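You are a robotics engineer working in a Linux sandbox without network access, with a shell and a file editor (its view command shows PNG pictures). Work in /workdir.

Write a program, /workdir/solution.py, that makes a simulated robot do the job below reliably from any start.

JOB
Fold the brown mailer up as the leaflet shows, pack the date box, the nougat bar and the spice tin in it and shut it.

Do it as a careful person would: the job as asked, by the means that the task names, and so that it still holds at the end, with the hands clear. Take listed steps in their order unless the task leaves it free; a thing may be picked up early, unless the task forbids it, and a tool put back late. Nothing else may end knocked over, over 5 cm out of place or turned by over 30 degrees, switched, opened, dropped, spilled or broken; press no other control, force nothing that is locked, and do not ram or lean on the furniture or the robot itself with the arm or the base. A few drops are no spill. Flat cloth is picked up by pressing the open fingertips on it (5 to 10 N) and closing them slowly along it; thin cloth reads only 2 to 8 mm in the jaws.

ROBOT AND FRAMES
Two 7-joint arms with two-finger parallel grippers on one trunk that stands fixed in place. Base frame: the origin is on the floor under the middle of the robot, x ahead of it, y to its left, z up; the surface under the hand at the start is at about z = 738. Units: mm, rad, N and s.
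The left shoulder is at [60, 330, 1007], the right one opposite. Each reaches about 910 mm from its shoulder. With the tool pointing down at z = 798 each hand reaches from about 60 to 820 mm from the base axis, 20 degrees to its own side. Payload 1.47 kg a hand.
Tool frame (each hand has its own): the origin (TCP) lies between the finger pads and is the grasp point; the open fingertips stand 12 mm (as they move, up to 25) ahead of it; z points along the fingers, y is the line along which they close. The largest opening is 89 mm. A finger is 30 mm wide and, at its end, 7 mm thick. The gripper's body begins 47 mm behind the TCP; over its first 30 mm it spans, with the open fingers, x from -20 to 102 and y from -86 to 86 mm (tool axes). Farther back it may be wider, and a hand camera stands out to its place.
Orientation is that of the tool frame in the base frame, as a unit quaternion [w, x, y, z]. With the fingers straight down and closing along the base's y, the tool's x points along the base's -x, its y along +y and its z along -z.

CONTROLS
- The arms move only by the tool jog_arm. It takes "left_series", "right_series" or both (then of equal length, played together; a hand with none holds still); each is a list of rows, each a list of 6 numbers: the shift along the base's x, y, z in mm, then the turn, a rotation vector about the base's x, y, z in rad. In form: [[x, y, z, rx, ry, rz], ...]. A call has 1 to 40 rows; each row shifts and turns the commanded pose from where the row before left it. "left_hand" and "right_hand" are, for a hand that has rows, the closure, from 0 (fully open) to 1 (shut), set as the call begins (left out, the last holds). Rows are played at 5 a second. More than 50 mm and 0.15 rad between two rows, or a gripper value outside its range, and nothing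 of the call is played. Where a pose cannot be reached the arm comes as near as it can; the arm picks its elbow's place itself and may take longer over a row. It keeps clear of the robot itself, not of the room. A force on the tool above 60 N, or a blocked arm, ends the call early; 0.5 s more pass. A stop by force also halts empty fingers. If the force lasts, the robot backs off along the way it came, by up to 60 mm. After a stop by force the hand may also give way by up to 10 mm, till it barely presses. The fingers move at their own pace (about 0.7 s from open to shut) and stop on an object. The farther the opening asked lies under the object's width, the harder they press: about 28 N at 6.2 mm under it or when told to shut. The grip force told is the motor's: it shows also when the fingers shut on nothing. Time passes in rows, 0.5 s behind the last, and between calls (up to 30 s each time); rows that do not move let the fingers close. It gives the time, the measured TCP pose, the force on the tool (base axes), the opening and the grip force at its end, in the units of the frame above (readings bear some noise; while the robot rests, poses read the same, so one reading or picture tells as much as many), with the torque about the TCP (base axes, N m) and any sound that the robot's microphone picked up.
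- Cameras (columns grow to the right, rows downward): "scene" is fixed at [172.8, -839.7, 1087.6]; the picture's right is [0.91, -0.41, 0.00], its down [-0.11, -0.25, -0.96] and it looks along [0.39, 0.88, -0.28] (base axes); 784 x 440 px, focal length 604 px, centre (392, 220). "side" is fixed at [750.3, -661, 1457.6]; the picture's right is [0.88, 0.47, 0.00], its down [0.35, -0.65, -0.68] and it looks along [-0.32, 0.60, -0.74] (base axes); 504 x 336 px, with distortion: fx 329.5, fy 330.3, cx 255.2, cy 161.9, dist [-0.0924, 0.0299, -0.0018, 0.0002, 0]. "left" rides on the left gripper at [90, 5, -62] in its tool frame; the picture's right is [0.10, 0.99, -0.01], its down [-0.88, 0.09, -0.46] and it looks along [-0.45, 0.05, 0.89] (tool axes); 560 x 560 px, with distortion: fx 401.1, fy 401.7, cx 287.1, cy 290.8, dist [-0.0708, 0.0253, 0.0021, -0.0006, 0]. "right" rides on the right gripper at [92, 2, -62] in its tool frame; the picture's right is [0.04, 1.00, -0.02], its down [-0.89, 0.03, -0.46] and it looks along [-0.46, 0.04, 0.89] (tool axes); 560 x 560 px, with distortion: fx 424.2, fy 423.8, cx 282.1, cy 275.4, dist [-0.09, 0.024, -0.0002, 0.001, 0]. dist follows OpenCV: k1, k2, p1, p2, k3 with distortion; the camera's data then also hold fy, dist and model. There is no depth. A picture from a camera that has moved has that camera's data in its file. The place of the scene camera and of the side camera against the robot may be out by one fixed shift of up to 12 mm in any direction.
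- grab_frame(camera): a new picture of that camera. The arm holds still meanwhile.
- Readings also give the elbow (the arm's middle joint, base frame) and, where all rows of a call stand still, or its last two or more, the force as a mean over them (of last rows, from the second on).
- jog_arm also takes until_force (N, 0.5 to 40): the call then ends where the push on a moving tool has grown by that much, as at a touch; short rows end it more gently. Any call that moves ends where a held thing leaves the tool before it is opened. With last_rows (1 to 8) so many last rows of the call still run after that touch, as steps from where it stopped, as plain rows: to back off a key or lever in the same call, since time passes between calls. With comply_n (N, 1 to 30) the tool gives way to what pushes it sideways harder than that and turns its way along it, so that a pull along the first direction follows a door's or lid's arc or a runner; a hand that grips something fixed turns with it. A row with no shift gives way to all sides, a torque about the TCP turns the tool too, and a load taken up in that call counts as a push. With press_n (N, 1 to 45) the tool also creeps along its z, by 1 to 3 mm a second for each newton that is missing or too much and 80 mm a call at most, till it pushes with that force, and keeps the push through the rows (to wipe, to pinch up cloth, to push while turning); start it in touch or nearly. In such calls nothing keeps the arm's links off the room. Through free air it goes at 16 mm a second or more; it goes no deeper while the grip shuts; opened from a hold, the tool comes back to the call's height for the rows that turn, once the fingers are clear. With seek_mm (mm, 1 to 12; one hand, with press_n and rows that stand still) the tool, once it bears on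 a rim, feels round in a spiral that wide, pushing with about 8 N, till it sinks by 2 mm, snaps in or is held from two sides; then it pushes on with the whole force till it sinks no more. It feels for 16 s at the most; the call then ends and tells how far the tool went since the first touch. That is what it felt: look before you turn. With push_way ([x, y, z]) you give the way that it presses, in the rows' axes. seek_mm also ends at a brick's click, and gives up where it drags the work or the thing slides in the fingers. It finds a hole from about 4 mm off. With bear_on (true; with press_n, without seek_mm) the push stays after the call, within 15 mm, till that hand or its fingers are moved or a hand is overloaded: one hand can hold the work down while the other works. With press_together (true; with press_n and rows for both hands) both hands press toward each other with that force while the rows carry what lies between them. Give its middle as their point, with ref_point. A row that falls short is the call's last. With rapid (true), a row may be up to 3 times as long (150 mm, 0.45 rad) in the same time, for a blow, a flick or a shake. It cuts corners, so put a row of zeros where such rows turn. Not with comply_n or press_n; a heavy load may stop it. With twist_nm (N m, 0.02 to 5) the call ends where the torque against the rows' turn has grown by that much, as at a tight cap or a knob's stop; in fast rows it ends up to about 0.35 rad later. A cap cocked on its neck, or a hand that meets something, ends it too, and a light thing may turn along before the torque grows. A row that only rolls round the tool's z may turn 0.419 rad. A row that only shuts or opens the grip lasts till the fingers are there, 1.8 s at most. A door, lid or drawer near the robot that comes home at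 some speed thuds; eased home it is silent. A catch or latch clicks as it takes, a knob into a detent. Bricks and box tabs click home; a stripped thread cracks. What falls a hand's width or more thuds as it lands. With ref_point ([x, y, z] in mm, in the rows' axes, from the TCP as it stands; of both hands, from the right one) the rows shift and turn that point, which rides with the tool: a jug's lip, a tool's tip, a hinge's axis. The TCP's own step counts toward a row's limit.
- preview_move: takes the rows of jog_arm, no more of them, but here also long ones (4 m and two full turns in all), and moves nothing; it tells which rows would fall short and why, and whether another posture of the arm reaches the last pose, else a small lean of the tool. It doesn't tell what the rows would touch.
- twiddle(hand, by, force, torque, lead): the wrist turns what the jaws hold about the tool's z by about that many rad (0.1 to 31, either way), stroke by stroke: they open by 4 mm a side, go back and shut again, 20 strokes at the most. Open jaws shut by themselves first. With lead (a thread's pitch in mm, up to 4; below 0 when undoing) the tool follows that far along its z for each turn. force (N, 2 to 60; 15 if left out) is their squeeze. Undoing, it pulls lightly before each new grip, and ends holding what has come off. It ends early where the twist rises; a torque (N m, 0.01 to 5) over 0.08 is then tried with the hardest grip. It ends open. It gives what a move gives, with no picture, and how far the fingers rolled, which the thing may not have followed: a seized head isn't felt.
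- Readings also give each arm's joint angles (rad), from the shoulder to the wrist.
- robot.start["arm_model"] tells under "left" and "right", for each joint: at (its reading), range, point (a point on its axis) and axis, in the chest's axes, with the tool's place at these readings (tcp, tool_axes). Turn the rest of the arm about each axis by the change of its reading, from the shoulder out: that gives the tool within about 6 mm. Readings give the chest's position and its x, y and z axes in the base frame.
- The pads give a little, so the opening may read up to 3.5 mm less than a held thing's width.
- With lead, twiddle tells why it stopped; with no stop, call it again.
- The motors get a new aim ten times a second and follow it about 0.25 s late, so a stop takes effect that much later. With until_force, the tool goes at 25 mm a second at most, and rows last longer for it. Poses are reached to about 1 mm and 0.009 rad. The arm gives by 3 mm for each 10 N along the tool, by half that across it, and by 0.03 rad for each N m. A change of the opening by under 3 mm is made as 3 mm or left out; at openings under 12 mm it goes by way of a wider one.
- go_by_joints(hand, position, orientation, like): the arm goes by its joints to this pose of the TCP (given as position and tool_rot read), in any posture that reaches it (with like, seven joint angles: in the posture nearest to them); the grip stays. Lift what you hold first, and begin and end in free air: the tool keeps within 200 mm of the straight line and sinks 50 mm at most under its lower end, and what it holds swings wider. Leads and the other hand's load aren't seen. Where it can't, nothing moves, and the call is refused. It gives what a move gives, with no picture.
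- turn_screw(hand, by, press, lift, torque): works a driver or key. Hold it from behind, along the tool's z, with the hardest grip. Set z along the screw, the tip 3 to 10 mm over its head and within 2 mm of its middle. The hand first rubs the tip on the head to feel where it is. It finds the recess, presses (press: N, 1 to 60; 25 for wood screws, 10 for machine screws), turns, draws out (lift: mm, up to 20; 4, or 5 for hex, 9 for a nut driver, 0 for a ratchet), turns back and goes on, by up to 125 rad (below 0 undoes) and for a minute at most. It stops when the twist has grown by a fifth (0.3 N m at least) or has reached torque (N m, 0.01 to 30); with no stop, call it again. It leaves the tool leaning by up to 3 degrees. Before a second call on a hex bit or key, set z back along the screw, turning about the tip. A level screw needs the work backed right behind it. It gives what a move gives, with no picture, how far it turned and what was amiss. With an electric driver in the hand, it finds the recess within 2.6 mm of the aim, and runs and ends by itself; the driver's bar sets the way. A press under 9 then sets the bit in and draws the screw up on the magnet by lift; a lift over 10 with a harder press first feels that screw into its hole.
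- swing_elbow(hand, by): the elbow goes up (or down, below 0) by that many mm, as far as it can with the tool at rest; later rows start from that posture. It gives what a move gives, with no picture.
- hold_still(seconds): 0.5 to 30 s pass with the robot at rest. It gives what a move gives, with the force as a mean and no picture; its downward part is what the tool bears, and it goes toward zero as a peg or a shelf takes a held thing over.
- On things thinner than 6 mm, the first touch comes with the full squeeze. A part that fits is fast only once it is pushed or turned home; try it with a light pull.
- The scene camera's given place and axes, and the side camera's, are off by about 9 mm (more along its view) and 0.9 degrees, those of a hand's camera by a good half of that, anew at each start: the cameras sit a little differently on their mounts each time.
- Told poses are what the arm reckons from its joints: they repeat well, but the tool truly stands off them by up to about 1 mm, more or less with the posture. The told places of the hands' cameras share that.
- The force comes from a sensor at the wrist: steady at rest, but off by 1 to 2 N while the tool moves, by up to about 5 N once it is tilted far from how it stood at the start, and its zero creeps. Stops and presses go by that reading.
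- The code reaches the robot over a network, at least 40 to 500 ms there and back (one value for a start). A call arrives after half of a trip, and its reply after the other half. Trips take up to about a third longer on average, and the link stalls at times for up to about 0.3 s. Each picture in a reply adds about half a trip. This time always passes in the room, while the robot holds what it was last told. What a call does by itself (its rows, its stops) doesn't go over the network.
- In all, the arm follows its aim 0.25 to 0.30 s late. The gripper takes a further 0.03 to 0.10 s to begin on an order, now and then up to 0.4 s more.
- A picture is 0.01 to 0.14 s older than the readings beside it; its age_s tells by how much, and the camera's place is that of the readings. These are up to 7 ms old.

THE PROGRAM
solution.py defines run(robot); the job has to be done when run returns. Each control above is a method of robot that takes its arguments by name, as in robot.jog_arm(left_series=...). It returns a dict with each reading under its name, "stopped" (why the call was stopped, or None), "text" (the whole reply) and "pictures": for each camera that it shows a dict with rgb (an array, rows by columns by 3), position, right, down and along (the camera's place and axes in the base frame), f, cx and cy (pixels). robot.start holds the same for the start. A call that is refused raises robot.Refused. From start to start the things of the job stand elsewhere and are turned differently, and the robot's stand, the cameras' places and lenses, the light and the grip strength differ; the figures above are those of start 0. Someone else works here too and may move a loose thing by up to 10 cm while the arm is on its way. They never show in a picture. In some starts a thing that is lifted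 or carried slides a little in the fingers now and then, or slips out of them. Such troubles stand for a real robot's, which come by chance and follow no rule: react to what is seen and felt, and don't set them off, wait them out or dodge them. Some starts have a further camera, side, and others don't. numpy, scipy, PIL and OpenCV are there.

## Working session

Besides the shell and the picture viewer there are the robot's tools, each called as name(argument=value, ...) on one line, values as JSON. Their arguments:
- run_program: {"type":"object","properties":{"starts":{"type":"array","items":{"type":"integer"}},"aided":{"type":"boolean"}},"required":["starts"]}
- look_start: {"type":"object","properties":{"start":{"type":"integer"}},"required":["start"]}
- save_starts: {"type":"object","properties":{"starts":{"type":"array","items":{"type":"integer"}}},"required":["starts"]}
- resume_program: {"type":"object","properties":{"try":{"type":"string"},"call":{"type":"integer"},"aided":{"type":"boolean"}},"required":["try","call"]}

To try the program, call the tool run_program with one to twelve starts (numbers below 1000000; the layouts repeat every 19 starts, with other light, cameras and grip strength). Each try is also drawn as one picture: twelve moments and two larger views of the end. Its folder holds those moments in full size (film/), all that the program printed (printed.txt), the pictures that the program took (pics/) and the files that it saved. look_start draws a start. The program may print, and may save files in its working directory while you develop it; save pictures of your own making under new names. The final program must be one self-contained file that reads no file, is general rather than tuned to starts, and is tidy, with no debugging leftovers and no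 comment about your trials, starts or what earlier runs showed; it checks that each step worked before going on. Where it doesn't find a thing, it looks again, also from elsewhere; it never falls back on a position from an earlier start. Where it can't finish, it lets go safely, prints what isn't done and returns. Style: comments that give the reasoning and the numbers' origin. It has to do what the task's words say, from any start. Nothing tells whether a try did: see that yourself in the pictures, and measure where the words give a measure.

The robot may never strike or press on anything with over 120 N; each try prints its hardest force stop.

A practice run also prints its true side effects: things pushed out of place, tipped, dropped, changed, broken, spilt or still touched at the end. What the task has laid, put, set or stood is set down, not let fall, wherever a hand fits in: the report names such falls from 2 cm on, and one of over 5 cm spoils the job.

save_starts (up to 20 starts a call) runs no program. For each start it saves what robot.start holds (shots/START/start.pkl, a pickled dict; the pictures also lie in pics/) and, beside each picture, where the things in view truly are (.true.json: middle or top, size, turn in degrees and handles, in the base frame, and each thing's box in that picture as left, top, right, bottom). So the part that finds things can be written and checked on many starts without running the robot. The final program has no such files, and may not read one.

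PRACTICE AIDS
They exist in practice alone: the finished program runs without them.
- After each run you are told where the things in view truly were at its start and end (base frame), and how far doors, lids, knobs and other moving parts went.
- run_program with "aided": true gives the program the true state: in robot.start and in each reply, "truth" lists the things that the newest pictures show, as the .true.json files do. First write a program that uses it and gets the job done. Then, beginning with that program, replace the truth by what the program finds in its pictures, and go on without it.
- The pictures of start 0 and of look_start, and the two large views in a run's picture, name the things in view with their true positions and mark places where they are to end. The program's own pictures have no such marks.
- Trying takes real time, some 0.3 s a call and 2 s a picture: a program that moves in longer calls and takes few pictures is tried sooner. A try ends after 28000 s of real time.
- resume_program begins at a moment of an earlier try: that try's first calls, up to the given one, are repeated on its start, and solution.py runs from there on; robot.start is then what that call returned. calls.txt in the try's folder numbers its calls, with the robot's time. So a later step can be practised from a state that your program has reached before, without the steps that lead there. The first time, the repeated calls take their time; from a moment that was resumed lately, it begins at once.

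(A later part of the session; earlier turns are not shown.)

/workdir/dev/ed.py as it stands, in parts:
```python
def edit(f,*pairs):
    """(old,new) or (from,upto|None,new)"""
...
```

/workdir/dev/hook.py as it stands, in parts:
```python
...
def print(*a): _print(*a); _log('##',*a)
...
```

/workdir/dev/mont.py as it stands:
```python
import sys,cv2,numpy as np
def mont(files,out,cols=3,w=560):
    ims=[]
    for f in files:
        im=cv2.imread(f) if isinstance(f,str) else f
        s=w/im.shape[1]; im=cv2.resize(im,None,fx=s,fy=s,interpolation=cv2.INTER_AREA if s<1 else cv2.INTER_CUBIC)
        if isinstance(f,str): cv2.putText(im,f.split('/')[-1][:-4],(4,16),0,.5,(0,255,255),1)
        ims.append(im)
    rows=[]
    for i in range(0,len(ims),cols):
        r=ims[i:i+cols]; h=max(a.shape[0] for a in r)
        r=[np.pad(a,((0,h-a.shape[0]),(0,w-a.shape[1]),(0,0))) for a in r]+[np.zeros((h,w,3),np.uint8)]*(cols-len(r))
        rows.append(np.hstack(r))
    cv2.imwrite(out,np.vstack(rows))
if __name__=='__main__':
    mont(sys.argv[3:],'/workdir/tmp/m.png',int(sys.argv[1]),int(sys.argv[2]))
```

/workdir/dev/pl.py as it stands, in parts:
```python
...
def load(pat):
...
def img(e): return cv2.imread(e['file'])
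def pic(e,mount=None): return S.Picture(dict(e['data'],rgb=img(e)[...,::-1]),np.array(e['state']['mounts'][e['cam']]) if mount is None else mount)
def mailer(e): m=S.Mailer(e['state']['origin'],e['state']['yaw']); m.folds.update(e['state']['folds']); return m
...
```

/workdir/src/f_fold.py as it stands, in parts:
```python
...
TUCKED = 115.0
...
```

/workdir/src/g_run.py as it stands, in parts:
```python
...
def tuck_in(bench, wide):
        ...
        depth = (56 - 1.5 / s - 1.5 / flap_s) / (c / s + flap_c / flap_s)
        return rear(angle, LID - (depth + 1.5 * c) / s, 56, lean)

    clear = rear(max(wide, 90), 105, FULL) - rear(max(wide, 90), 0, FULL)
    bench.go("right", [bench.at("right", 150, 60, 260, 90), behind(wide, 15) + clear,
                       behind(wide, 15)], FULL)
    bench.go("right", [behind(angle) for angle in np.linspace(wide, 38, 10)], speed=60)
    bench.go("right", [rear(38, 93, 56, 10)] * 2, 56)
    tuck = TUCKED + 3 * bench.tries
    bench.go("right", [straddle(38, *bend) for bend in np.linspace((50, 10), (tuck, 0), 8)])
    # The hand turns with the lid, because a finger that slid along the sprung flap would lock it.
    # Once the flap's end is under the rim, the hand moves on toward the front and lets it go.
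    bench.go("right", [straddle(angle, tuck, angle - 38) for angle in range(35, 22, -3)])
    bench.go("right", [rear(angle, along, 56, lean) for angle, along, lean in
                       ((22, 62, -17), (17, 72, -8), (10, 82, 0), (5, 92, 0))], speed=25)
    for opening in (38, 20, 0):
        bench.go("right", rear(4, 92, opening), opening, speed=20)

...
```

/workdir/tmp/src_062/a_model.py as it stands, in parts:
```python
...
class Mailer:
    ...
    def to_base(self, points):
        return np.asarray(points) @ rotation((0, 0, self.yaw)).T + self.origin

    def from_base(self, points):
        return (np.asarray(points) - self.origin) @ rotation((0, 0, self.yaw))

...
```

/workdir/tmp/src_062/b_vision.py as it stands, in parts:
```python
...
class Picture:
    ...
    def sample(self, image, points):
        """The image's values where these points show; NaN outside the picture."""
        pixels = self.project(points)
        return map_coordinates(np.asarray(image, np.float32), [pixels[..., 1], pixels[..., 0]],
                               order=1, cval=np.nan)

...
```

```bash
cd /workdir; python - <<'E'
import sys; sys.path.insert(0,'dev')
from ed import edit
edit('g_run.py',("    tuck = TUCKED + 3 * bench.tries\n","    tuck = TUCKED + 2 + 3 * bench.tries   # the lid yields by a few degrees of that\n"))
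E
cat src/e_goods.py
```

```text
# ---------------------------------------------------------------------------------------------
# Handling the goods

GRIP_Z = 8.0     # fingertips above a good's foot: any deeper and they don't fit into the box
CARRY_Z = 95.0   # a good that is carried at this height clears the box's rim by 26 mm
REACH = 625.0    # the largest stretch that is asked of an arm


def outline(good, margin=0.0):
    """Points all round a good's footprint."""
    x, y = np.clip(np.multiply(cos_sin(np.arange(0, 360, 22.5)), np.sqrt(2)), -1, 1)
    local = np.c_[x * (good.length / 2 + margin), y * (good.width / 2 + margin)]
    return good.centre + local @ rotation((0, 0, good.yaw))[:2, :2].T


def choose_grip(bench, name):
    """The hand and the pose that take a good across its width. The hand leans along the good
    only as far as its reach demands, and keeps its camera over bare table where it can."""
    good = bench.goods[name]
    ways = np.arange(0, 360, 30) if name == "spice tin" else good.yaw + np.array([0, 180])
    options = []
    for way in ways:
        along = np.array(cos_sin(way))
        crowded = 1 - bench.bare(good.centre + np.outer(range(70, 150, 10), along)).mean()
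        # Beyond 20 degrees toward the camera, the camera would touch the table.
        for hand, lean in product(HANDS, range(-45, 21, 5)):
            middle = bearing(hand, good.centre)
            turn = nearest(way, middle)
            grip = pose(*good.centre, bench.table + GRIP_Z + abs(lean) / 8, turn, lean * along,
                        good.width)
            if (abs(turn - middle) <= 150 and SIDE[hand] * good.centre[1] > -100
                    and max(stretch(hand, grip), stretch(hand, raised(grip, 110))) <= REACH):
                options.append((3 * abs(lean) + 12 * crowded + abs(turn - middle) / 40
                                + stretch(hand, grip) / 50, hand, grip))
    if not options:
        raise Setback(f"the {name} is out of reach")
    return min(options, key=lambda option: option[0])[1:]


def holds(bench, hand):
    """The jaws are never told to shut fully on a good, so any force means that it is there."""
    return bench.hands.squeeze(hand) > 0.35


def close_gently(bench, hand, name):
    """A carton can crack when the jaws are asked for a millimetre less than its width, so they
    creep up on it and stop some 0.4 mm past the first touch. They make no step under 3 mm, and
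    therefore open again before each one."""
    opening = max(bench.goods[name].width, GOODS[name][1]) + 2.5
    least, touches = opening - 12, 0
    while touches < 4 + bench.tries or bench.hands.squeeze(hand) < 0.9:
        opening -= 0.08 if touches else 0.2
        if opening < least:
            raise Setback(f"the {name} isn't between the fingers")
        bench.hands.grip(hand, opening + 3.2)
        bench.hands.grip(hand, opening)
        touches = touches + 1 if holds(bench, hand) else max(touches - 1, 0)


def take_hold(bench, name):
    """Grip a good. Gives the hand."""
    hand = None
    for _ in range(4):
        if hand:
            bench.go(hand, raised(bench.hands.aim[hand], 60))
        hand, grip = choose_grip(bench, name)
        # Someone may move it while the arm is on its way, so the last look is from just above.
        for height in (110, 40):
            before = bench.goods[name]
            good = find_good(name, bench.view({hand: raised(grip, height)}), bench.table)
            if good is None:
                bench.survey()
                hand = None
                break
            bench.goods[name] = good
            shift = good.centre - before.centre
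            turn = 0 if name == "spice tin" else nearest(good.yaw - before.yaw, 0, 180)
            if np.linalg.norm(shift) > 25 or abs(turn) > 12:
                break
            grip = grip + np.r_[shift, 0, turn, np.zeros(5)]
        else:
            break
    else:
        raise Setback(f"the {name} isn't where it was seen")
    if bench.go(hand, grip, good.width + 26, until_force=4) and bench.where(hand)[2] > 15:
        raise Setback(f"a finger met something above the {name}")
    if name == "spice tin":
        bench.hands.grip(hand, good.width - 6)
    else:
        close_gently(bench, hand, name)
    return hand


def carry(bench, hand, path, speed):
    bench.go(hand, path, speed=speed)
    if not holds(bench, hand):
        raise Setback("the good slipped out of the fingers")


def put_down(bench, hand, place, highest, play=9.0):
    """Lower the held good to the pose place until it bears. If that is no more than highest
    above place, the jaws open by play and leave it, slowly so as to take nothing along."""
    bench.go(hand, raised(place, -2), until_force=4)
    if bench.hands.measured(hand)[2] > place[2] + highest:
        raise Setback("the good met something on its way down")
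    bench.hands.grip(hand, bench.hands.opening(hand) + play)
    bench.go(hand, raised(bench.hands.aim[hand], 24), speed=12)


@contextmanager
def picked_up(bench, name):
    """Gives the hand that holds a good 30 mm above the table. After a setback, whatever may
    still be in that hand is set down where it came from."""
    hand = take_hold(bench, name)
    grip = bench.hands.aim[hand]
    try:
        carry(bench, hand, raised(grip, 30), 40)
        yield hand
    except Setback:
        here = bench.hands.aim[hand]
        if np.linalg.norm((here - grip)[:2]) > 10:
            bench.go(hand, [raised(p, bench.table + CARRY_Z - p[2]) for p in (here, grip)])
        put_down(bench, hand, grip, CARRY_Z)
        raise


# ---------------------------------------------------------------------------------------------
# Laying the work out

CELL = 5.0   # the table is mapped in cells this wide
CORNER = np.array([150.0, -750.0])
CELLS = CORNER + CELL * np.stack(np.meshgrid(np.arange(170), np.arange(300)), -1)
# Where the hands come low beside the mailer while they fold it at the spot.
ELBOW_ROOM = [(355, 215), (515, 285), (675, 215), (675, -215), (515, -285), (355, -215)]
# Inner corners of the blank's outline: between the ears and the side flaps, and behind the wings.
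NOOKS = np.array(rectangle(-140, 140, -58.5, 58.5) + [(WING_X, 217.5), (-WING_X, 217.5)])


def covered(polygons):
    """A map of the cells within these polygons."""
    cells = np.zeros(CELLS.shape[:2], np.uint8)
    for polygon in polygons:
        cv2.fillPoly(cells, [np.round((polygon - CORNER) / CELL).astype(np.int32)], 1)
    return cells > 0


def distance(cells, places):
    """How far each of the places is from the nearest marked cell."""
    index = np.moveaxis((places - CORNER) / CELL, -1, 0)[::-1]
    return map_coordinates(distance_transform_edt(~cells) * CELL, index, order=1)


def route(mailer):
    """The blank on its way to the spot. It is slid first and turned there, because there its
    circle is clear of the robot and of the leaflet."""
    start = mailer.to_base(PIVOT)
    end = Mailer(SPOT + (0, 0, start[2]), SPOT_YAW).to_base(PIVOT)
    stages = [(pivot, mailer.yaw)
              for pivot in np.linspace(start, end, int(np.linalg.norm(end - start) / 15) + 2)]
    stages += [(end, yaw)
               for yaw in np.linspace(mailer.yaw, SPOT_YAW, int(abs(SPOT_YAW - mailer.yaw) / 5) + 2)]
    return [Mailer(pivot - rotation((0, 0, yaw)) @ PIVOT, yaw) for pivot, yaw in stages]


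def swept(mailer):
    """The cells that the blank, or a finger in one of its nooks, passes on that way."""
    shapes = [panel.outline for panel in PANELS.values()]
    shapes += [nook + np.sign(nook) * np.array(rectangle(0, 44, 0, 44)) for nook in NOOKS]
    return covered(stage.to_base(np.insert(shape, 2, 0, axis=1))[:, :2]
                   for stage in route(mailer) for shape in shapes)


def free_place(bench, name, hand):
    """A place for a good on the bare table, out of the way and within that hand's easy reach."""
    good = bench.goods[name]
    table = binary_closing(bench.bare(CELLS) | covered([outline(good, 20)]), iterations=2)
    taken = (~table | swept(bench.mailer) | covered([ELBOW_ROOM])
             | covered(outline(other, 20) for other in bench.goods.values() if other is not good))
    places = CELLS[::2, ::2].reshape(-1, 2)
    radius = np.linalg.norm(places - SHOULDER[hand][:2], axis=1)
    places = places[(radius > 300) & (radius < 660) & (SIDE[hand] * places[:, 1] > 230)]
    options = []
    for yaw in (0, 45, 90, 135):
        rim = outline(good._replace(centre=0, yaw=yaw))
        room = distance(taken, places[:, None] + rim).min(1)
        worth = np.minimum(room, 30) - np.linalg.norm(places - good.centre, axis=1) / 50
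        options.append((worth.max(), room[worth.argmax()], yaw, *places[worth.argmax()]))
    _, room, yaw, *centre = max(options)
    if room < 10:
        raise Setback(f"there is no free place for the {name}")
    return good._replace(centre=np.array(centre), yaw=yaw)


def set_aside(bench, name):
    free_place(bench, name, choose_grip(bench, name)[0])   # pick nothing up without a place for it
    with picked_up(bench, name) as hand:
        good = free_place(bench, name, hand)
        lifted = bench.hands.aim[hand]
        middle = bearing(hand, good.centre)
        turn = nearest(good.yaw, np.clip(lifted[3], middle - 55, middle + 55), 180)
        lean = rotation((0, 0, turn - lifted[3]))[:2, :2] @ lifted[4:6]
        over = np.r_[good.centre, lifted[2], turn, lean, lifted[6:]]
        carry(bench, hand, over, 120)
        put_down(bench, hand, raised(over, -30), 12)
    bench.goods[name] = good
    bench.go(hand, raised(over, 90))


def aside(bench, hand):
    """A pose from which a hand sees the middle of the table without being in the other's way."""
    return pose(500, SIDE[hand] * 260, bench.table + 330, SIDE[hand] * 90)


def in_nook(mailer, nook, turn=0, gap=0.0, z=0.0):
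    """Shut fingertips in a nook of the blank, turned against it by some half turns. It is always
    their narrow side that faces the ear, because a finger's broad back rides up on an ear."""
    off = np.sign(nook) * (HALF_FINGER + gap, PAD + gap)
    return pose(*mailer.to_base(np.r_[nook + off, z]), mailer.yaw + turn)


def next_stroke(mailer):
    """The two opposite nooks by which the hands take the blank farthest along its route, and
    that part of the route. The left hand stays left of the right one, so the arms never cross.
    The nooks behind the wings swing out over the table's edge, so they are the last resort."""
    whole, options = route(mailer), []
    for choice in (NOOKS[:4], NOOKS):
        for nooks in (pair for pair in product(choice, choice) if all(pair[0] * pair[1] < 0)):
            stages = []
            for stage in whole:
                left, right = (in_nook(stage, nook, gap=14) for nook in nooks)
                needed = max(stretch("left", left), stretch("right", right))
                if needed > REACH or left[1] - right[1] < 120:
                    break
                stages.append(stage)
            options.append((len(stages) - needed / 1000, dict(zip(HANDS, nooks)), stages))
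        _, nooks, stages = max(options, key=lambda option: option[0])
        if len(stages) > 2:
            return nooks, stages
    raise Setback("the blank is out of reach")


def half_turns(hand, nook, stages):
    """The turn of the fingers in a nook that keeps the wrist within its range, and the camera,
    which sticks out by 112 mm, farthest from the leaflet ahead and the robot behind."""
    def awkward(turn):
        poses = [in_nook(stage, nook, turn) for stage in stages]
        return (max(168, *(abs(p[3] - bearing(hand, p)) for p in poses)),
                max(150, *(abs(p[0] + 112 * cos_sin(p[3])[0] - 480) for p in poses)),
                abs(poses[0][3] - SIDE[hand] * 90))

    return min(range(-540, 361, 180), key=awkward)


def slide_blank(bench):
    """A fingertip in each of two opposite nooks cages the blank, so it follows the hands however
    well it slides on the table."""
    def fingers(hand, mailer, gap, z):
        return in_nook(mailer, nooks[hand], turns[hand], gap, z)

    nooks, stages = next_stroke(bench.mailer)
    turns = {hand: half_turns(hand, nooks[hand], stages) for hand in HANDS}
    pictures = bench.view({hand: fingers(hand, bench.mailer, 14, 130) for hand in HANDS})
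    if fit_mailer(bench.mailer, pictures, tolerance=8) < 0.4:
        return   # it was moved meanwhile, and the next survey tells where to
    bench.hands.move({hand: [fingers(hand, bench.mailer, 14, z) for z in (60, 30, 8)]
                      for hand in HANDS}, dict.fromkeys(HANDS, 0))
    # Where the nook lies beyond the table's edge, the finger meets nothing.
    level = dict.fromkeys(HANDS, 0.2)
    for hand in HANDS:
        if bench.go(hand, fingers(hand, bench.mailer, 14, -5), speed=15, until_force=3):
            level[hand] = bench.where(hand)[2] - 0.4
        bench.hands.resync(hand)
    if max(level.values()) < 8:
        bench.hands.move({hand: [fingers(hand, bench.mailer, gap, level[hand]) for gap in (14, 0)]
                          for hand in HANDS}, speed=30)
        bench.hands.move({hand: [fingers(hand, stage, 0, level[hand]) for stage in stages]
                          + [fingers(hand, stages[-1], gap, level[hand]) for gap in (0, 3, 6)]
                          for hand in HANDS}, until_force=15)
    bench.hands.move({hand: raised(bench.hands.aim[hand], 100) for hand in HANDS})


def feel_height(bench):
    """Set the open fingers on the blank's middle, to learn how high the table is."""
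    pivot = bench.mailer.to_base(PIVOT)
    hand = "left" if pivot[1] > 0 else "right"
    on = pose(*pivot, SIDE[hand] * 90, opening=FULL)
    bench.hands.move({hand: raised(on, 150), OTHER[hand]: aside(bench, OTHER[hand])},
                     dict.fromkeys(HANDS, FULL), speed=220)
    bench.go(hand, raised(on, 35))
    if not bench.go(hand, raised(on, -25), until_force=4):
        raise Setback("the fingers didn't meet the blank")
    bench.mailer.origin[2] += bench.where(hand)[2] - CARD
    bench.hands.lift(hand, 120)


def calibrate(bench):
    """The cameras' told places are some 5 mm out, and the folds need about 2. The flat blank,
    seen from three sides and heights, is the target that shows how each camera really sits."""
    feel_height(bench)
    pictures = []
    middle = np.clip(bench.mailer.to_base(PIVOT)[1], -60, 60)
    for x, y, z, turn in ((450, 150, 300, -165), (570, 150, 260, -15), (490, 130, 190, 90)):
        pictures += bench.view({hand: pose(x, middle + side * y, bench.table + z, side * turn)
                                for hand, side in SIDE.items()})
    search_mailer(bench.mailer, pictures, (120, 120), 40)
    if fit_mailer(bench.mailer, pictures, mounts=list(bench.mounts.values())) < 0.4:
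        raise Setback("the blank's edges don't show well enough")


def find_things(bench):
    """Bring the arms into a known posture, find the things and measure the blank."""
    for hand in sorted(HANDS, key=lambda hand: SIDE[hand] * bench.hands.aim[hand][1]):
        # Elbow up and the wrist in the middle of its range.
        bench.hands.go_by_joints(hand, pose(520, SIDE[hand] * 330, bench.table + 340),
                                 [0, -0.05, 0, 1.75, 0, 1.45, 0])
    bench.survey(blank=True)
    calibrate(bench)


def lay_out(bench):
    """Set aside the goods that are in the way or hard to reach, and bring the blank to the spot."""
    for _ in range(8):
        bench.survey(blank=True)
        placed = (np.linalg.norm((bench.mailer.origin - SPOT)[:2]) < 14
                  and abs(bench.mailer.yaw - SPOT_YAW) < 7)
        needed = swept(bench.mailer) | covered([ELBOW_ROOM] * int(placed))
        in_the_way = [name for name, good in bench.goods.items()
                      if distance(needed, outline(good)).min() < (1 if placed else 12)
                      or placed and choose_grip(bench, name)[1][4:6].any()]
        for name in in_the_way:
            bench.hands.move({hand: aside(bench, hand) for hand in HANDS}, speed=220)
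            set_aside(bench, name)
        if not in_the_way:
            if placed:
                return
            slide_blank(bench)
    raise Setback("the blank doesn't come to lie free at the spot")
```

```bash
cd /workdir && for s in 21 13 29 16; do echo S$s; grep -B4 "slipped out" runs/062_start$s/log.txt | cut -c1-190; done; echo; grep -B6 -A12 "doesn't show in the box" runs/062_start24/log.txt | cut -c1-170; grep -B3 "isn't where" runs/062_start15/log.txt | cut -c1-170;  grep "nougat bar \[" runs/062_start15/log.txt | cut -c1-170
```

```text
S21
 538 picked_up:832 t1108 R[-436.1 121.4 93.9]F[-0 -0 -1]w48.1/0 
 539 put_down:813 t1112 R[-436.1 121.2 4.2]F[-1 -0 -0]w48.1/0 
 540 put_down:816/grip t1113 R[-436.1 121.3 5.9]F[-0 -0 -0]w56.8/0.1 
 541 put_down:817 t1116 R[-436.0 121.0 30.4]F[-0 -0 -1]w56.8/0.1 
## Setback while trying to pack the spice tin: the good slipped out of the fingers
S13
 585 picked_up:832 t1319 R[-344.6 -47.2 94.0]F[1 0 0]w41.9/0 
 586 put_down:813 t1323 R[-345.5 -46.9 18.4]F[0 -0 1]w41.9/0 stopped in row 3 (right hand): touch
 587 put_down:816/grip t1325 R[-345.5 -46.9 19.6]F[0 0 0]w50.8/0.1 
 588 put_down:817 t1328 R[-345.2 -46.8 43.6]F[1 0 0]w51.2/0 
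## Setback while trying to pack the spice tin: the good slipped out of the fingers
S29
 488 picked_up:832 t1222 R[-403.1 -85.1 94.2]F[-1 0 -1]w46.1/0.4 
 489 put_down:813 t1227 R[-403.6 -85.5 5.0]F[-0 1 2]w46.1/1 
 490 put_down:816/grip t1230 R[-403.5 -85.7 6.4]F[-1 0 0]w54.7/0 
 491 put_down:817 t1233 R[-403.1 -84.8 30.4]F[-0 0 -0]w54.7/0.1 
## Setback while trying to pack the date box: the good slipped out of the fingers
S16
 464 carry:805 t954 L[276.2 142.7 37.7]F[-1 -0 -2]w45.9/0.3 
 465 put_down:813 t956 L[275.9 142.6 17.4]F[-0 0 0]w45.6/0.3 stopped in row 2 (left hand): touch
 466 put_down:816/grip t958 L[276.4 142.5 19.0]F[-0 0 0]w54.8/0.1 
 467 put_down:817 t960 L[276.5 142.2 43.2]F[-1 -0 0]w54.8/0 
## Setback while trying to pack the date box: the good slipped out of the fingers

 597 put_down:816/grip t1336 R[0.6 -20.1 13.4]F[-0 -1 -1]w38.1/0 
 598 put_down:817 t1339 R[0.1 -20.2 37.8]F[0 -1 -1]w38.1/0.1 
 599 put_in:1555 t1342 R[-19.3 -29.8 200.5]F[0 -1 -1]w38.1/0.1 
 600 put_in:1556/rest t1345 L[231.8 -34.5 161.7]F[-0 -2 0]w88.5/0 
 601 seen_in_box:1490/look t1349 R[-39.7 0.4 256.9]F[-0 -2 -1]w88.8/0.1 
@602 look [505.3 14.1 739.8 87.6] err[0.3 -0.0 -0.5] sh[0.85 0.85] F=89 B=89 L=-38(-41) T=72(73) LW=92(91) RW=92(91)
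## Setback while trying to pack the nougat bar: the nougat bar doesn't show in the box
 604 let_go:708 t1353 L[231.5 -34.1 161.8]F[-0 -2 0]w88.5/0 R[-228.0 -53.9 162.4]F[0 -2 -1]w88.8/0.1 
== 14 pack the nougat bar (try 1) call 604 t1353
 605 survey:670 t1356 L[436.1 3.3 401.8]F[-0 -2 0]w88.5/0 R[-463.1 -34.7 401.8]F[0 -1 -1]w88.8/0.1 
 608 survey:670 t1360 L[156.3 -7.7 401.2]F[-0 -2 0]w88.5/0 R[-183.4 -22.5 402.1]F[-0 -1 -1]w88.8/0 
@610 nougat bar None 
@610 spice tin [379 -445 5 52 50] err[-0.5 0.5 0.0 0.5 -2.2]
 611 survey:670 t1364 L[359.0 171.3 401.5]F[-0 -2 0]w88.5/0 R[-400.2 138.8 402.2]F[0 -2 -1]w88.8/0.2 
 614 survey:670 t1368 L[321.4 -121.2 401.9]F[-0 -1 0]w88.5/0.1 R[-338.7 -149.5 402.0]F[0 -1 -1]w88.8/0 
@616 nougat bar None 
@616 spice tin [379 -445 5 52 50] err[-0.5 0.5 0.0 0.5 -2.2]
@616 survey [505.3 14.1 739.8 87.6] err[0.6 0.1 -0.2] sh[] F=89 B=89 L=-38(-41) T=72(73) LW=92(91) RW=92(91)
 617 let_go:708 t1373 L[231.9 -33.8 161.7]F[-0 -2 0]w88.5/0.1 R[-228.2 -54.3 162.4]F[1 -2 -1]w88.8/0.1 
@150 nougat bar [737 -181 52 95 32] err[1.1 -0.5 0.5 -0.9 -0.5]
@150 spice tin [539 -382 133 55 55] err[0.6 0.5 0.0 1.2 0.8]
@150 survey [521.9 0.0 746.7 89.7] err[-0.1 0.0 0.4] sh[] 
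## Setback while trying to lay the blank out: the nougat bar isn't where it was seen
--
@192 nougat bar [737 -181 52 95 32] err[1.1 -0.4 0.6 -1.0 -0.3]
@192 spice tin [538 -383 43 56 54] err[0.5 0.1 -0.0 1.5 0.3]
@192 survey [521.6 -0.0 746.7 89.7] err[-0.4 -0.0 0.4] sh[] 
## Setback while trying to lay the blank out: the nougat bar isn't where it was seen
@8 nougat bar [737 -183 51 95 31] err[0.8 -2.4 0.3 -0.9 -0.5]
@27 nougat bar [737 -182 51 95 32] err[1.1 -0.5 0.5 -1.0 -0.3]
@87 nougat bar [737 -181 51 95 32] err[0.8 -0.5 0.2 -1.2 -0.4]
@102 nougat bar [737 -182 51 95 32] err[1.0 -0.9 0.5 -0.9 -0.4]
@117 nougat bar [737 -182 51 95 32] err[1.0 -0.6 0.4 -0.9 -0.5]
@126 nougat bar [737 -182 52 95 32] err[1.0 -0.6 0.6 -0.9 -0.4]
@134 nougat bar [737 -182 52 95 32] err[1.4 -0.6 0.5 -1.0 -0.4]
@142 nougat bar [737 -182 51 95 32] err[0.9 -0.5 0.4 -1.0 -0.3]
@150 nougat bar [737 -181 52 95 32] err[1.1 -0.5 0.5 -0.9 -0.5]
@157 nougat bar [737 -181 51 95 32] err[1.1 -0.5 0.3 -0.9 -0.4]
@166 nougat bar [737 -181 52 95 32] err[1.0 -0.5 0.5 -1.0 -0.3]
@174 nougat bar [737 -181 51 95 32] err[0.9 -0.5 0.5 -1.0 -0.2]
@182 nougat bar [737 -182 51 95 32] err[1.0 -0.8 0.4 -0.8 -0.3]
@184 nougat bar [738 -181 51 95 36] err[1.6 -0.4 0.4 -0.7 4.0]
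@192 nougat bar [737 -181 52 95 32] err[1.1 -0.4 0.6 -1.0 -0.3]
@199 nougat bar [737 -182 51 95 31] err[0.9 -0.6 0.4 -0.7 -0.7]
@202 nougat bar [737 -181 51 95 35] err[0.9 -0.2 0.1 -0.6 3.5]
@204 nougat bar [737 -181 52 95 36] err[1.5 -0.4 0.7 -1.4 3.8]
@295 nougat bar [705 -247 45 96 31] err[1.1 0.1 0.3 0.0 -0.6]
@673 nougat bar [705 -246 45 93 31] err[1.3 0.7 0.3 -3.0 -0.6]
@675 nougat bar [706 -247 45 94 35] err[2.1 -0.1 -0.2 -2.0 2.9]
```

```bash
cd /workdir && for s in 21 13 29; do echo S$s; grep -B15 "slipped out" runs/062_start$s/log.txt | head -11 | cut -c1-150; grep -A14 "slipped out" runs/062_start$s/log.txt | grep "^@.*\(tin\|date\)" | head -2 | cut -c1-100; done; echo S16; grep -B8 "slipped out" runs/062_start16/log.txt | head -4 | cut -c1-150; echo S15; grep -n "nougat bar None" -B1 runs/062_start15/log.txt | head -8 | cut -c1-150; sed -n 1,62p src/b_vision.py; sed -n 219,240p src/b_vision.py
```

```text
S21
 527 take_hold:780 t1086 R[-437.9 122.5 128.6]F[-0 -0 -0]w88.7/0.1 
@528 spice tin [400 -422 106 54 54] err[-0.9 0.7 -0.0 -0.4 -0.4]
 529 take_hold:780 t1087 R[-438.0 120.9 58.7]F[-1 -0 -0]w88.7/0.1 
@530 spice tin [400 -421 9 54 54] err[-1.5 1.8 0.0 0.2 -0.0]
 531 take_hold:795 t1090 R[-436.6 121.7 15.6]F[-1 -0 -0]w80.9/0 
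 532 take_hold:798/grip t1091 R[-436.7 122.0 8.7]F[-1 -0 -0]w53.1/17 
 533 carry:805 t1094 R[-437.2 122.0 38.8]F[-1 -0 -1]w53.1/16 
 534 put_in:1547/look t1097 L[209.4 0.4 257.2]F[-0 1 0]w88.7/0 
@535 look [507.8 18.2 734.9 91.7] err[0.0 -0.4 0.4] sh[0.69 0.68] F=89(90) B=89(90) L=-38(-40) T=72(72) LW=92(90) RW=92(90)
 536 carry:805 t1102 R[-120.1 -16.0 94.6]F[-1 -1 -1]w48.1/0.1 stopped in row 19 (right hand): the held thing left the tool
 537 carry:805 t1104 R[1.0 -15.3 93.6]F[-1 -0 -0]w48.1/0 
@550 spice tin [508 -297 43 52 51] err[-0.5 1.6 0.0 -1.9 -3.0]
@553 spice tin [510 -295 161 53 46] err[1.3 4.0 -0.0 -0.6 -7.8]
S13
 574 take_hold:780 t1296 R[-346.7 -50.8 128.8]F[0 0 0]w88.8/0 
@575 spice tin [567 -330 119 50 49] err[-0.3 -1.3 0.0 2.0 1.0]
 576 take_hold:780 t1298 R[-348.6 -51.1 58.8]F[0 0 0]w88.8/0 
@577 spice tin [567 -331 36 49 49] err[-0.5 -1.7 -0.0 1.2 1.0]
 578 take_hold:795 t1302 R[-348.6 -50.4 14.0]F[0 -0 1]w74.9/0 
 579 take_hold:798/grip t1303 R[-348.7 -50.3 7.6]F[0 0 0]w47.9/16 
 580 carry:805 t1305 R[-349.5 -50.4 37.8]F[0 0 -0]w47.9/16 
 581 put_in:1547/look t1309 L[209.7 0.9 257.3]F[-1 -0 -0]w88.4/0.1 
@582 look [503.5 12.1 743.4 92.7] err[1.2 -2.2 1.2] sh[0.56 0.56] F=89 B=89 L=-40 T=78(73) LW=92(90) RW=92
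 583 carry:805 t1311 R[-324.3 -41.4 94.8]F[0 0 0]w41.9/0.1 stopped in row 5 (right hand): the held thing left the tool
 584 carry:805 t1315 R[0.3 -14.9 94.1]F[0 0 0]w41.9/0 
@597 spice tin [571 -334 131 49 49] err[-0.8 0.8 0.0 1.2 1.0]
@600 spice tin [571 -336 62 50 50] err[-0.6 -1.0 -0.0 1.8 1.7]
S29
 477 close_gently:766/grip t1197 R[-402.7 -84.4 7.2]F[-1 1 0]w46.1/1.4 
 478 close_gently:765/grip t1198 R[-402.7 -84.4 7.5]F[-0 0 -0]w48.9/0 
 479 close_gently:766/grip t1200 R[-402.7 -84.4 7.2]F[-0 1 0]w46.1/0.5 
 480 close_gently:765/grip t1201 R[-402.7 -84.4 7.5]F[-0 1 0]w48.9/0 
 481 close_gently:766/grip t1203 R[-402.7 -84.4 7.1]F[-0 1 -0]w45.6/2.2 
 482 close_gently:765/grip t1204 R[-402.7 -84.4 7.5]F[-1 0 0]w48.9/0.1 
 483 close_gently:766/grip t1205 R[-402.7 -84.4 7.2]F[-0 0 0]w46.1/1.4 
 484 carry:805 t1207 R[-402.4 -84.4 36.4]F[-0 0 -1]w46.1/0.8 
 485 put_in:1547/look t1211 L[209.9 0.6 256.9]F[1 -0 -0]w88.8/0.1 
@486 look [514.5 25.9 742.5 88.2] err[-0.3 0.8 -0.6] sh[0.78 0.78] F=89(91) B=89(90) L=-38(-41) T=70(72) LW=94(90) RW=92
 487 carry:805 t1218 R[2.1 -13.8 94.1]F[-0 0 -1]w46.1/0.3 
@500 date box [590 -384 118 116 47] err[0.8 0.4 0.3 1.0 1.5]
@500 spice tin [440 -408 175 56 54] err[-0.2 0.9 -0.0 2.1 -0.4]
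S16
 460 close_gently:765/grip t950 L[276.5 142.1 9.1]F[-1 -0 0]w48.9/0.1 
 461 close_gently:766/grip t951 L[276.5 142.1 8.6]F[-0 -0 0]w45.9/2.3 
 462 close_gently:765/grip t952 L[276.5 142.1 9.1]F[-1 -0 0]w48.9/0 
 463 close_gently:766/grip t953 L[276.5 142.1 8.6]F[-1 -0 0]w45.9/1 
S15
112- 119 take_hold:780 t211 R[-180.0 -215.6 132.5]F[0 -0 0]w88.7/0.1 
113:@120 nougat bar None 
--
120- 127 take_hold:780 t223 R[-179.4 -216.3 132.1]F[-0 -0 -0]w88.7/0.1 
121:@128 nougat bar None 
--
128- 135 take_hold:780 t236 R[-178.4 -216.2 132.0]F[-0 -0 0]w88.7/0 
129:@136 nougat bar None 
# ---------------------------------------------------------------------------------------------
# Seeing

# Length and width of each of the goods as it lies flat; they differ by some percent.
GOODS = {"date box": (115, 46), "nougat bar": (95, 32), "spice tin": (52, 52)}
GOODS_HEIGHT = 18.0
# How much of a good must show its colour: green, pink, and the orange rim of the tin's pale lid.
COLOUR_SHARE = {"date box": 0.1, "nougat bar": 0.3, "spice tin": 0.03}

Good = namedtuple("Good", "centre yaw length width")


class Picture:
    """A hand camera's picture. mount is that camera's shift and turn against its told place."""

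    def __init__(self, data, mount):
        self.position = np.array(data["position"], float)
        self.axes = np.array([data["right"], data["down"], data["along"]], float)
        self.focal = np.array([data["f"], data.get("fy", data["f"])], float)
        self.centre = np.array([data["cx"], data["cy"]], float) - 0.5
        self.dist = np.array(data.get("dist", np.zeros(5)), float)
        self.mount = mount
        # Ratios of the colour channels hardly change in shadow. The warmth of the blue table
        # is about -0.4, that of brown card +0.4.
        smooth = cv2.GaussianBlur(np.asarray(data["rgb"], np.float32), (0, 0), 0.7)
        red, green, blue = np.log(smooth + 6).transpose(2, 0, 1)
        self.warmth = red - blue
        bluest = self.warmth <= np.percentile(self.warmth, 20)
        self.blue = self.warmth < min(0.42 * np.median(self.warmth[bluest]), -0.1)
        self.coloured = {"date box": np.minimum(green - red, green - blue) > 0.12,
                         "nougat bar": (red - green > 0.1) & (blue - green > -0.09),
                         "spice tin": (red - green > 0.25) & (red - blue > 0.45)}
        # Shadow and gloss make the table's colour paler but keep its hue. What has another hue,
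        # or is both pale and bright, as a glossy carton is, lies on the table or beyond it.
        tint = (red - green) + 1j * (blue - green)
        tint /= np.median(tint.real[bluest]) + 1j * np.median(tint.imag[bluest]) + 1e-6
        bright = green > np.median(green[bluest]) + 0.35
        self.foreign = (tint.real < np.where(bright, 0.3, 0.1)) | (np.abs(tint.imag) > 0.45)

    @property
    def eye(self):
        return self.position + self.mount[:3] @ self.axes

    def project(self, points):
        local = (points - self.eye) @ (rotation(self.mount[3:]) @ self.axes).T
        depth = np.maximum(local[..., 2], 1.0)
        x, y = local[..., 0] / depth, local[..., 1] / depth
        k1, k2, p1, p2, k3 = self.dist
        r = x * x + y * y
        gain = 1 + r * (k1 + r * (k2 + r * k3))
        gain = np.where(r < 1.5, gain, 10.0)   # the lens model holds only within the view
        bent = np.stack([x * gain + 2 * p1 * x * y + p2 * (r + 2 * x * x),
                         y * gain + p1 * (r + 2 * y * y) + 2 * p2 * x * y], -1)
        return bent * self.focal + self.centre

    def sample(self, image, points):
        """The image's values where these points show; NaN outside the picture."""
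        pixels = self.project(points)
        return map_coordinates(np.asarray(image, np.float32), [pixels[..., 1], pixels[..., 0]],
                               order=1, cval=np.nan)

    def onto(self, pixels, z):
                             np.full(36, floor)]
            on_table = np.mean(picture.sample(picture.foreign, round_it) < 0.5) > 0.3
            if error < best_error and on_table:
                best, best_error = Good(np.array(centre), yaw, length, width), error
    return best
```

```bash
cd /workdir && sed -n 483,485p runs/062_start29/calls.txt | cut -c1-200; grep -H "carry.*held thing" runs/0[3-6]*/log.txt | cut -c1-140; cat > dev/gr.py <<'E'
import sys,re,glob
for f in sorted(sum((glob.glob(f'runs/{r}*/log.txt') for r in sys.argv[1:]),[])):
    L=open(f).read().split('\n'); w={}; seq=[]; name=None
    for i,l in enumerate(L):
        m=re.match(r'@\d+ (date box|nougat bar) \[.* (\d+)\] err\[.* (\S+)\]',l)
        if m: name=m.group(1); w[name]=(float(m.group(2)),float(m.group(3)))
        if 'close_gently' in l: seq.append(re.search(r'w([\d.]+)/(\S+)',l).groups())
        elif seq:
            c=seq[1::2]; car=[re.search(r'w([\d.]+)/(\S+)',x).group(2) for x in L[i:i+6] if 'carry' in x]
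            if name=='date box':
                cmd=max(46+w[name][1],46)+2.5; t=0
                for _,q in c:
                    cmd-=0.08 if t else 0.2; t=t+1 if float(q)>0.35 else max(t-1,0)
                print(f[5:17],'n',len(c),'cmd %.2f'%cmd,' '.join(q for _,q in c[-8:]),'| carry',*car)
            seq=[]
E
python dev/gr.py 039 040 054 058 062 065
```

```text
483 1205.4 s jog_arm
484 1207.2 s jog_arm
485 1210.8 s jog_arm
runs/062_start13/log.txt: 583 carry:805 t1311 R[-324.3 -41.4 94.8]F[0 0 0]w41.9/0.1 stopped in row 5 (right hand): the held thing left the t
runs/062_start21/log.txt: 536 carry:805 t1102 R[-120.1 -16.0 94.6]F[-1 -1 -1]w48.1/0.1 stopped in row 19 (right hand): the held thing left t
039_start17/ n 26 cmd 44.88 0 0 1.6 0.3 1.6 0.9 1.4 1.9 | carry 2.1 1.8
039_start3/l n 25 cmd 44.60 1.7 0.1 1.3 0.3 1.2 1.6 2.2 1.8 | carry 1.8 2.1
040_start0/l n 20 cmd 45.10 0.1 0 0 0.1 1.5 0.9 1 1.5 | carry 1 1.3
040_start0/l n 21 cmd 45.08 1.1 0 0 0 1.1 1.3 0.4 1.5 | carry 1.3 1.6
040_start1/l n 24 cmd 45.00 0.2 0.1 1.4 0.5 0.1 1.3 0.6 1.6 | carry 1.8 1.1
040_start5/l n 21 cmd 44.90 0.1 0 1.2 0.1 2.1 0.6 1.8 2.5 | carry 2.7 2.8
054_start4/l n 21 cmd 45.08 0.1 0.7 0.1 0 1.5 0.8 2.2 2.2 | carry 2.2 2.5
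054_start6/l n 21 cmd 44.96 0 0 0.1 0 1.8 0.6 2.2 1.9 | carry 2.6 3.2
054_start6/l n 27 cmd 45.12 0.5 0.1 0 0 2.1 1.2 2.5 2.2 | carry 3.1 2.1
054_start7/l n 25 cmd 44.96 0 0.1 1.6 0.6 1.8 0.3 2.6 2.7 | carry 2.5 2.9
058_start11/ n 20 cmd 45.16 0.3 0 0 0.1 2.2 0.8 2.5 3 | carry 3.1 2.6
058_start12/ n 27 cmd 44.88 0 0.1 0 1.3 1.4 1.3 0.8 1.2 | carry 1.1 1.4
058_start12/ n 27 cmd 44.92 0 0 1 1.3 0.2 1.2 1.2 0.9 | carry 1.4 1.5
058_start14/ n 20 cmd 45.22 0 0 0.8 0.8 2.6 0.1 1.7 2.3 | carry 1.9 1.9
058_start32/ n 19 cmd 45.06 0.1 0.1 0 0 1.4 0.7 2.4 2.7 | carry 2.6 2.7
058_start8/l n 22 cmd 45.18 0.1 0.6 0.2 0 1.6 0.6 2.5 2.8 | carry 2.7 2.8
058_start9/l n 20 cmd 44.98 0 0 0.1 0.1 1.7 0.9 2.5 2.8 | carry 2.9 2.2
062_start13/ n 27 cmd 45.06 0.1 0 0 0 2 0.6 2.1 2.1 | carry 2.2 2.1
062_start13/ n 24 cmd 44.92 0 0.1 1.7 0.8 2.5 0.2 2 2.4 | carry 2.8 2.1
062_start15/ n 21 cmd 44.98 0.2 0 0.1 1.6 0.5 2 0.7 1.4 | carry 1.8 2.3
062_start15/ n 20 cmd 44.98 0 0.1 0.1 0 1.3 0.6 2.1 2.5 | carry 2.7 2
062_start16/ n 21 cmd 45.02 0 0.1 0 1.9 0.4 2 0.4 2.8 | carry 2 1.7
062_start16/ n 24 cmd 45.22 0.8 0.6 0.2 0 1.8 0.7 2.3 1 | carry 0.3
062_start16/ n 27 cmd 44.84 0.1 0.1 0 1.9 0.9 2.5 2.5 2.9 | carry 2.4 3.1
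062_start20/ n 20 cmd 45.22 0.4 0.1 0 0.1 1.3 0.7 0.5 1.4 | carry 1.7 1.8
062_start20/ n 25 cmd 44.98 0.1 0.1 0.1 1 0.6 1.7 0.4 2.4 | carry 2 1.4
062_start21/ n 23 cmd 44.88 0 0.1 1.8 0.2 2.8 2.7 2.6 2 | carry 2.7 2.5
062_start24/ n 24 cmd 45.58 0.1 0 0 2 0.9 2.4 0.4 2.2 | carry 1.7 2.1
062_start24/ n 24 cmd 45.14 0.1 0.1 0 1.4 0.5 2.5 0.5 2.2 | carry 1.6 2.4
062_start29/ n 24 cmd 45.18 0 0.2 0.8 0.1 1.4 0.5 2.2 1.4 | carry 0.8 0.3
062_start29/ n 26 cmd 44.90 0 0 0 1.7 2.2 1.4 1.9 3.2 | carry 2.3 2.5
062_start36/ n 23 cmd 45.02 0.2 0.1 1.4 1 0.2 1.4 0.7 1.9 | carry 2.5 1.8
065_start29/ n 25 cmd 45.12 0.4 0.2 0.1 0.1 1.4 1 2.3 1 | carry 0.6 0.9
```

```bash
cd /workdir && python dev/pl.py 062_start15 3 440 120 183 184 >/dev/null && cp tmp/m.png tmp/a.png && python dev/pl.py 062_start24 3 440 603 620 >/dev/null; python - <<'E'
from PIL import Image
a=Image.open('/workdir/tmp/a.png'); b=Image.open('/workdir/tmp/m.png')
m=Image.new('RGB',(max(a.width,b.width),a.height+b.height)); m.paste(a,(0,0)); m.paste(b,(0,a.height)); m.save('/workdir/tmp/m.png'); print(m.size)
E
cat dev/pl.py
```

```text
(1320, 880)
"""load pictures of a run"""
import pickle,glob,cv2,numpy as np,sys,types
S=types.ModuleType('S'); exec(compile(''.join(open(f).read() for f in sorted(glob.glob('/workdir/src/*.py'))),'solution','exec'),S.__dict__)
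from mont import mont
def load(pat):
    out=[]
    for d in sorted(glob.glob('/workdir/runs/'+pat+('' if '_' in pat else '*'))):
        try: L=pickle.load(open(d+'/pics.pkl','rb'))
        except Exception: continue
        fs=sorted(glob.glob(d+'/pics/*.png'),key=lambda f:int(f.split('/')[-1].split('_')[0]))[-len(L):]
        for e,f in zip(L,fs):
            assert f.endswith(e['cam']+'.png'),(f,e['cam']); e['file']=f; e['run']=d.split('/')[-1]; e['T']={t['name']:t for t in e['truth'] or []}; out.append(e)
    return out
def img(e): return cv2.imread(e['file'])
def pic(e,mount=None): return S.Picture(dict(e['data'],rgb=img(e)[...,::-1]),np.array(e['state']['mounts'][e['cam']]) if mount is None else mount)
def mailer(e): m=S.Mailer(e['state']['origin'],e['state']['yaw']); m.folds.update(e['state']['folds']); return m
def tag(e,im=None):
    im=img(e) if im is None else im; cv2.putText(im,'%s #%d %s'%(e['run'],e['n'],e['who'].split(':')[0]),(4,22),0,.7,(0,255,255),2); return im
if __name__=='__main__':
    L=load(sys.argv[1]); ns=sys.argv[4:]
    mont([tag(e) for e in L if not ns or str(e['n']) in ns or any(not n.isdigit() and n in e['who'] for n in ns)],'/workdir/tmp/m.png',int(sys.argv[2]),int(sys.argv[3]))
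```

View /workdir/tmp/m.png

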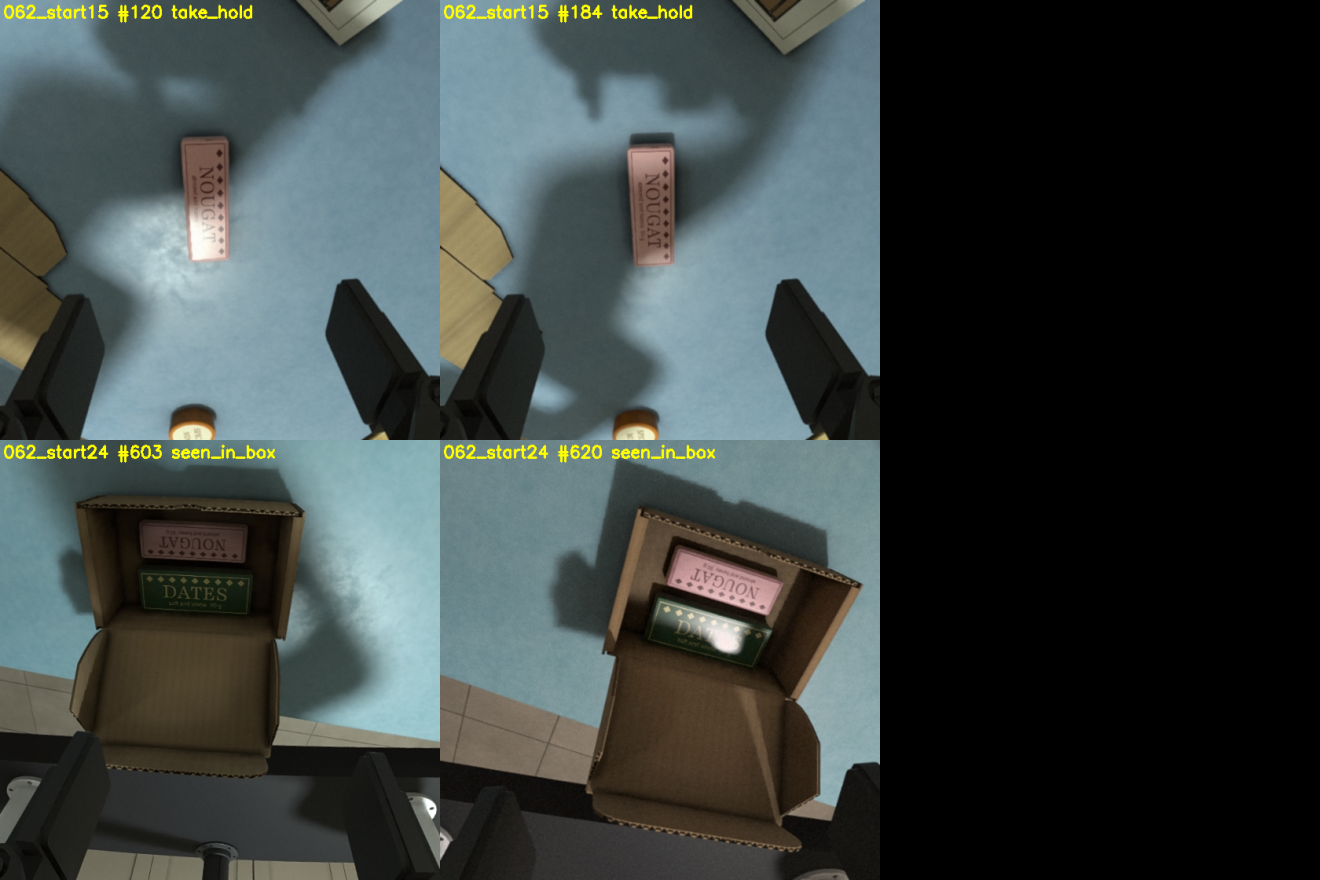

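```bash
cd /workdir && cat > tmp/t.py <<'E'
import sys; sys.path.insert(0,'dev')
from pl import *
from itertools import product
for r in ('039','040','054','058','062'):
  for e in load(r):
    if 'seen_in_box' in e['who'] and 'date box' in e['state'].get('packed',{}) and 'nougat bar' not in e['state']['packed'] and 'nougat bar' in e['T']:
        p=pic(e); m=mailer(e); im=np.log(cv2.GaussianBlur(img(e)[...,::-1].astype(np.float32),(0,0),.7)+6)
        c=m.from_base(e['T']['nougat bar']['centre'])
        def col(g):
            pts=m.to_base(np.array(list(g))); r,g,b=(p.sample(im[...,k],pts) for k in range(3)); return '%5.2f %5.2f'%(np.median(r-g),np.median(b-g))
        print(e['run'][2:],e['cam'][0],'nougat',col(product(c[0]+np.arange(-35,35),c[1]+np.arange(-10,10),[20])),'card',col(product(list(range(-78,-66))+list(range(66,78)),range(-30,30),[3])),'table',col(product(range(-60,60),range(-120,-100),[0])))
E
python tmp/t.py; for r in 054 058 062; do for d in runs/$r*; do echo -n "${d#runs/}: "; awk '/^== 4/{f=1} /^== 5/{f=0} f&&/^@/' $d/log.txt | grep -o " B=[0-9]*([0-9-]*)" | tr -d '\n'; echo -n " | "; awk '/^== 4/{f=1} /^== 5/{f=0} f&&/pry_lid/' $d/log.txt | sed -n '2p;5p' | grep -o "R\[.*\]F\[[^]]*\]" | tr '\n' ' '; echo; done; done
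```

```text
9_start17 l nougat  0.17  0.10 card  0.11 -0.16 table   nan   nan
9_start17 l nougat  0.17  0.10 card  0.11 -0.16 table   nan   nan
9_start3 l nougat  0.17  0.02 card  0.09 -0.31 table -0.26  0.18
9_start3 l nougat  0.17  0.02 card  0.11 -0.34 table -0.26  0.18
0_start0 r nougat  0.32  0.07 card  0.22 -0.44 table -0.17  0.27
0_start0 r nougat  0.32  0.07 card  0.22 -0.45 table -0.17  0.26
4_start4 r nougat  0.19 -0.04 card  0.04 -0.31 table -0.23  0.16
4_start4 r nougat  0.19 -0.04 card  0.03 -0.31 table -0.24  0.16
4_start6 l nougat  0.15 -0.02 card  0.09 -0.27 table -0.33  0.05
4_start6 l nougat  0.15 -0.02 card  0.09 -0.26 table -0.32  0.05
4_start7 l nougat  0.17  0.08 card  0.11 -0.17 table   nan   nan
4_start7 l nougat  0.17  0.08 card  0.11 -0.17 table   nan   nan
8_start11 r nougat  0.30  0.05 card  0.22 -0.37 table   nan   nan
8_start11 r nougat  0.31  0.05 card  0.23 -0.37 table   nan   nan
8_start12 l nougat  0.18  0.04 card  0.19 -0.32 table   nan   nan
8_start12 l nougat  0.18  0.04 card  0.17 -0.30 table   nan   nan
8_start14 l nougat  0.24  0.15 card  0.20 -0.18 table   nan   nan
8_start14 l nougat  0.23  0.15 card  0.18 -0.17 table   nan   nan
8_start8 r nougat  0.29 -0.04 card  0.21 -0.38 table -0.24  0.00
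8_start8 r nougat  0.29 -0.04 card  0.20 -0.38 table -0.24  0.00
8_start9 l nougat  0.22  0.08 card  0.17 -0.37 table -0.24  0.28
8_start9 l nougat  0.22  0.08 card  0.16 -0.37 table -0.25  0.28
2_start13 l nougat  0.18  0.09 card  0.15 -0.17 table   nan   nan
2_start13 l nougat  0.18  0.09 card  0.15 -0.17 table   nan   nan
2_start15 r nougat  0.24 -0.05 card  0.14 -0.43 table -0.20  0.08
2_start15 r nougat  0.24 -0.05 card  0.14 -0.40 table -0.20  0.08
2_start16 r nougat  0.30  0.08 card  0.23 -0.28 table   nan   nan
2_start16 r nougat  0.30  0.08 card  0.24 -0.27 table   nan   nan
2_start20 l nougat  0.13  0.02 card  0.09 -0.27 table   nan   nan
2_start20 l nougat  0.13  0.02 card  0.09 -0.26 table   nan   nan
2_start21 l nougat  0.19 -0.03 card  0.14 -0.29 table   nan   nan
2_start21 l nougat  0.19 -0.03 card  0.14 -0.29 table   nan   nan
2_start24 r nougat  0.26 -0.12 card  0.23 -0.44 table   nan   nan
2_start24 r nougat  0.26 -0.12 card  0.22 -0.45 table   nan   nan
2_start24 l nougat  0.24  0.00 card  0.22 -0.29 table   nan   nan
2_start24 l nougat  0.24  0.00 card  0.21 -0.30 table   nan   nan
2_start29 l nougat  0.39  0.04 card  0.28 -0.29 table -0.10  0.11
2_start29 l nougat  0.39  0.04 card  0.28 -0.28 table -0.10  0.11
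2_start36 l nougat  0.20  0.07 card  0.15 -0.24 table   nan   nan
2_start36 l nougat  0.20  0.07 card  0.15 -0.24 table   nan   nan
054_start2:  | 
054_start4:  B=4(0) B=16(14) | R[-80.5 244.1 -9.3]F[-9 1 2] 
054_start6:  B=14(14) | R[-80.2 242.9 -8.3]F[-7 1 0] 
054_start7:  B=13(15) | R[-81.3 243.5 -8.7]F[-11 -1 0] 
058_start11:  B=9(10) | R[-81.3 242.8 -0.2]F[-11 0 7] 
058_start12:  B=15(14) | R[-81.7 244.0 -8.1]F[-10 0 2] 
058_start14:  B=14(13) | R[-84.5 242.2 -0.2]F[-17 -2 9] 
058_start32:  B=16(14) | R[-81.2 243.3 -8.1]F[-9 0 0] 
058_start8:  B=8(9) B=8(9) B=13(13) | R[-82.5 242.1 -0.1]F[-14 -0 9] R[-79.9 243.1 -0.4]F[-13 2 10] 
058_start9:  B=16(14) | R[-77.8 244.7 -8.9]F[-7 0 0] 
062_start13:  B=15(14) | R[-79.8 243.3 -8.6]F[-7 1 0] 
062_start15:  B=8(8) B=9(9) | R[-72.9 246.2 -3.4]F[-5 1 -0] 
062_start16:  B=15(15) | R[-80.1 241.6 -8.0]F[-8 1 3] 
062_start20:  B=15(14) | R[-80.7 245.1 -8.4]F[-10 -1 0] 
062_start21:  B=13(14) | R[-80.7 242.8 -8.0]F[-7 1 1] 
062_start24:  B=14(14) | R[-82.0 244.6 -2.8]F[-9 0 2] 
062_start29:  B=15(14) | R[-80.9 242.0 -0.0]F[-9 1 7] 
062_start36:  B=16(14) | R[-81.0 242.3 -8.5]F[-8 2 0] 
```

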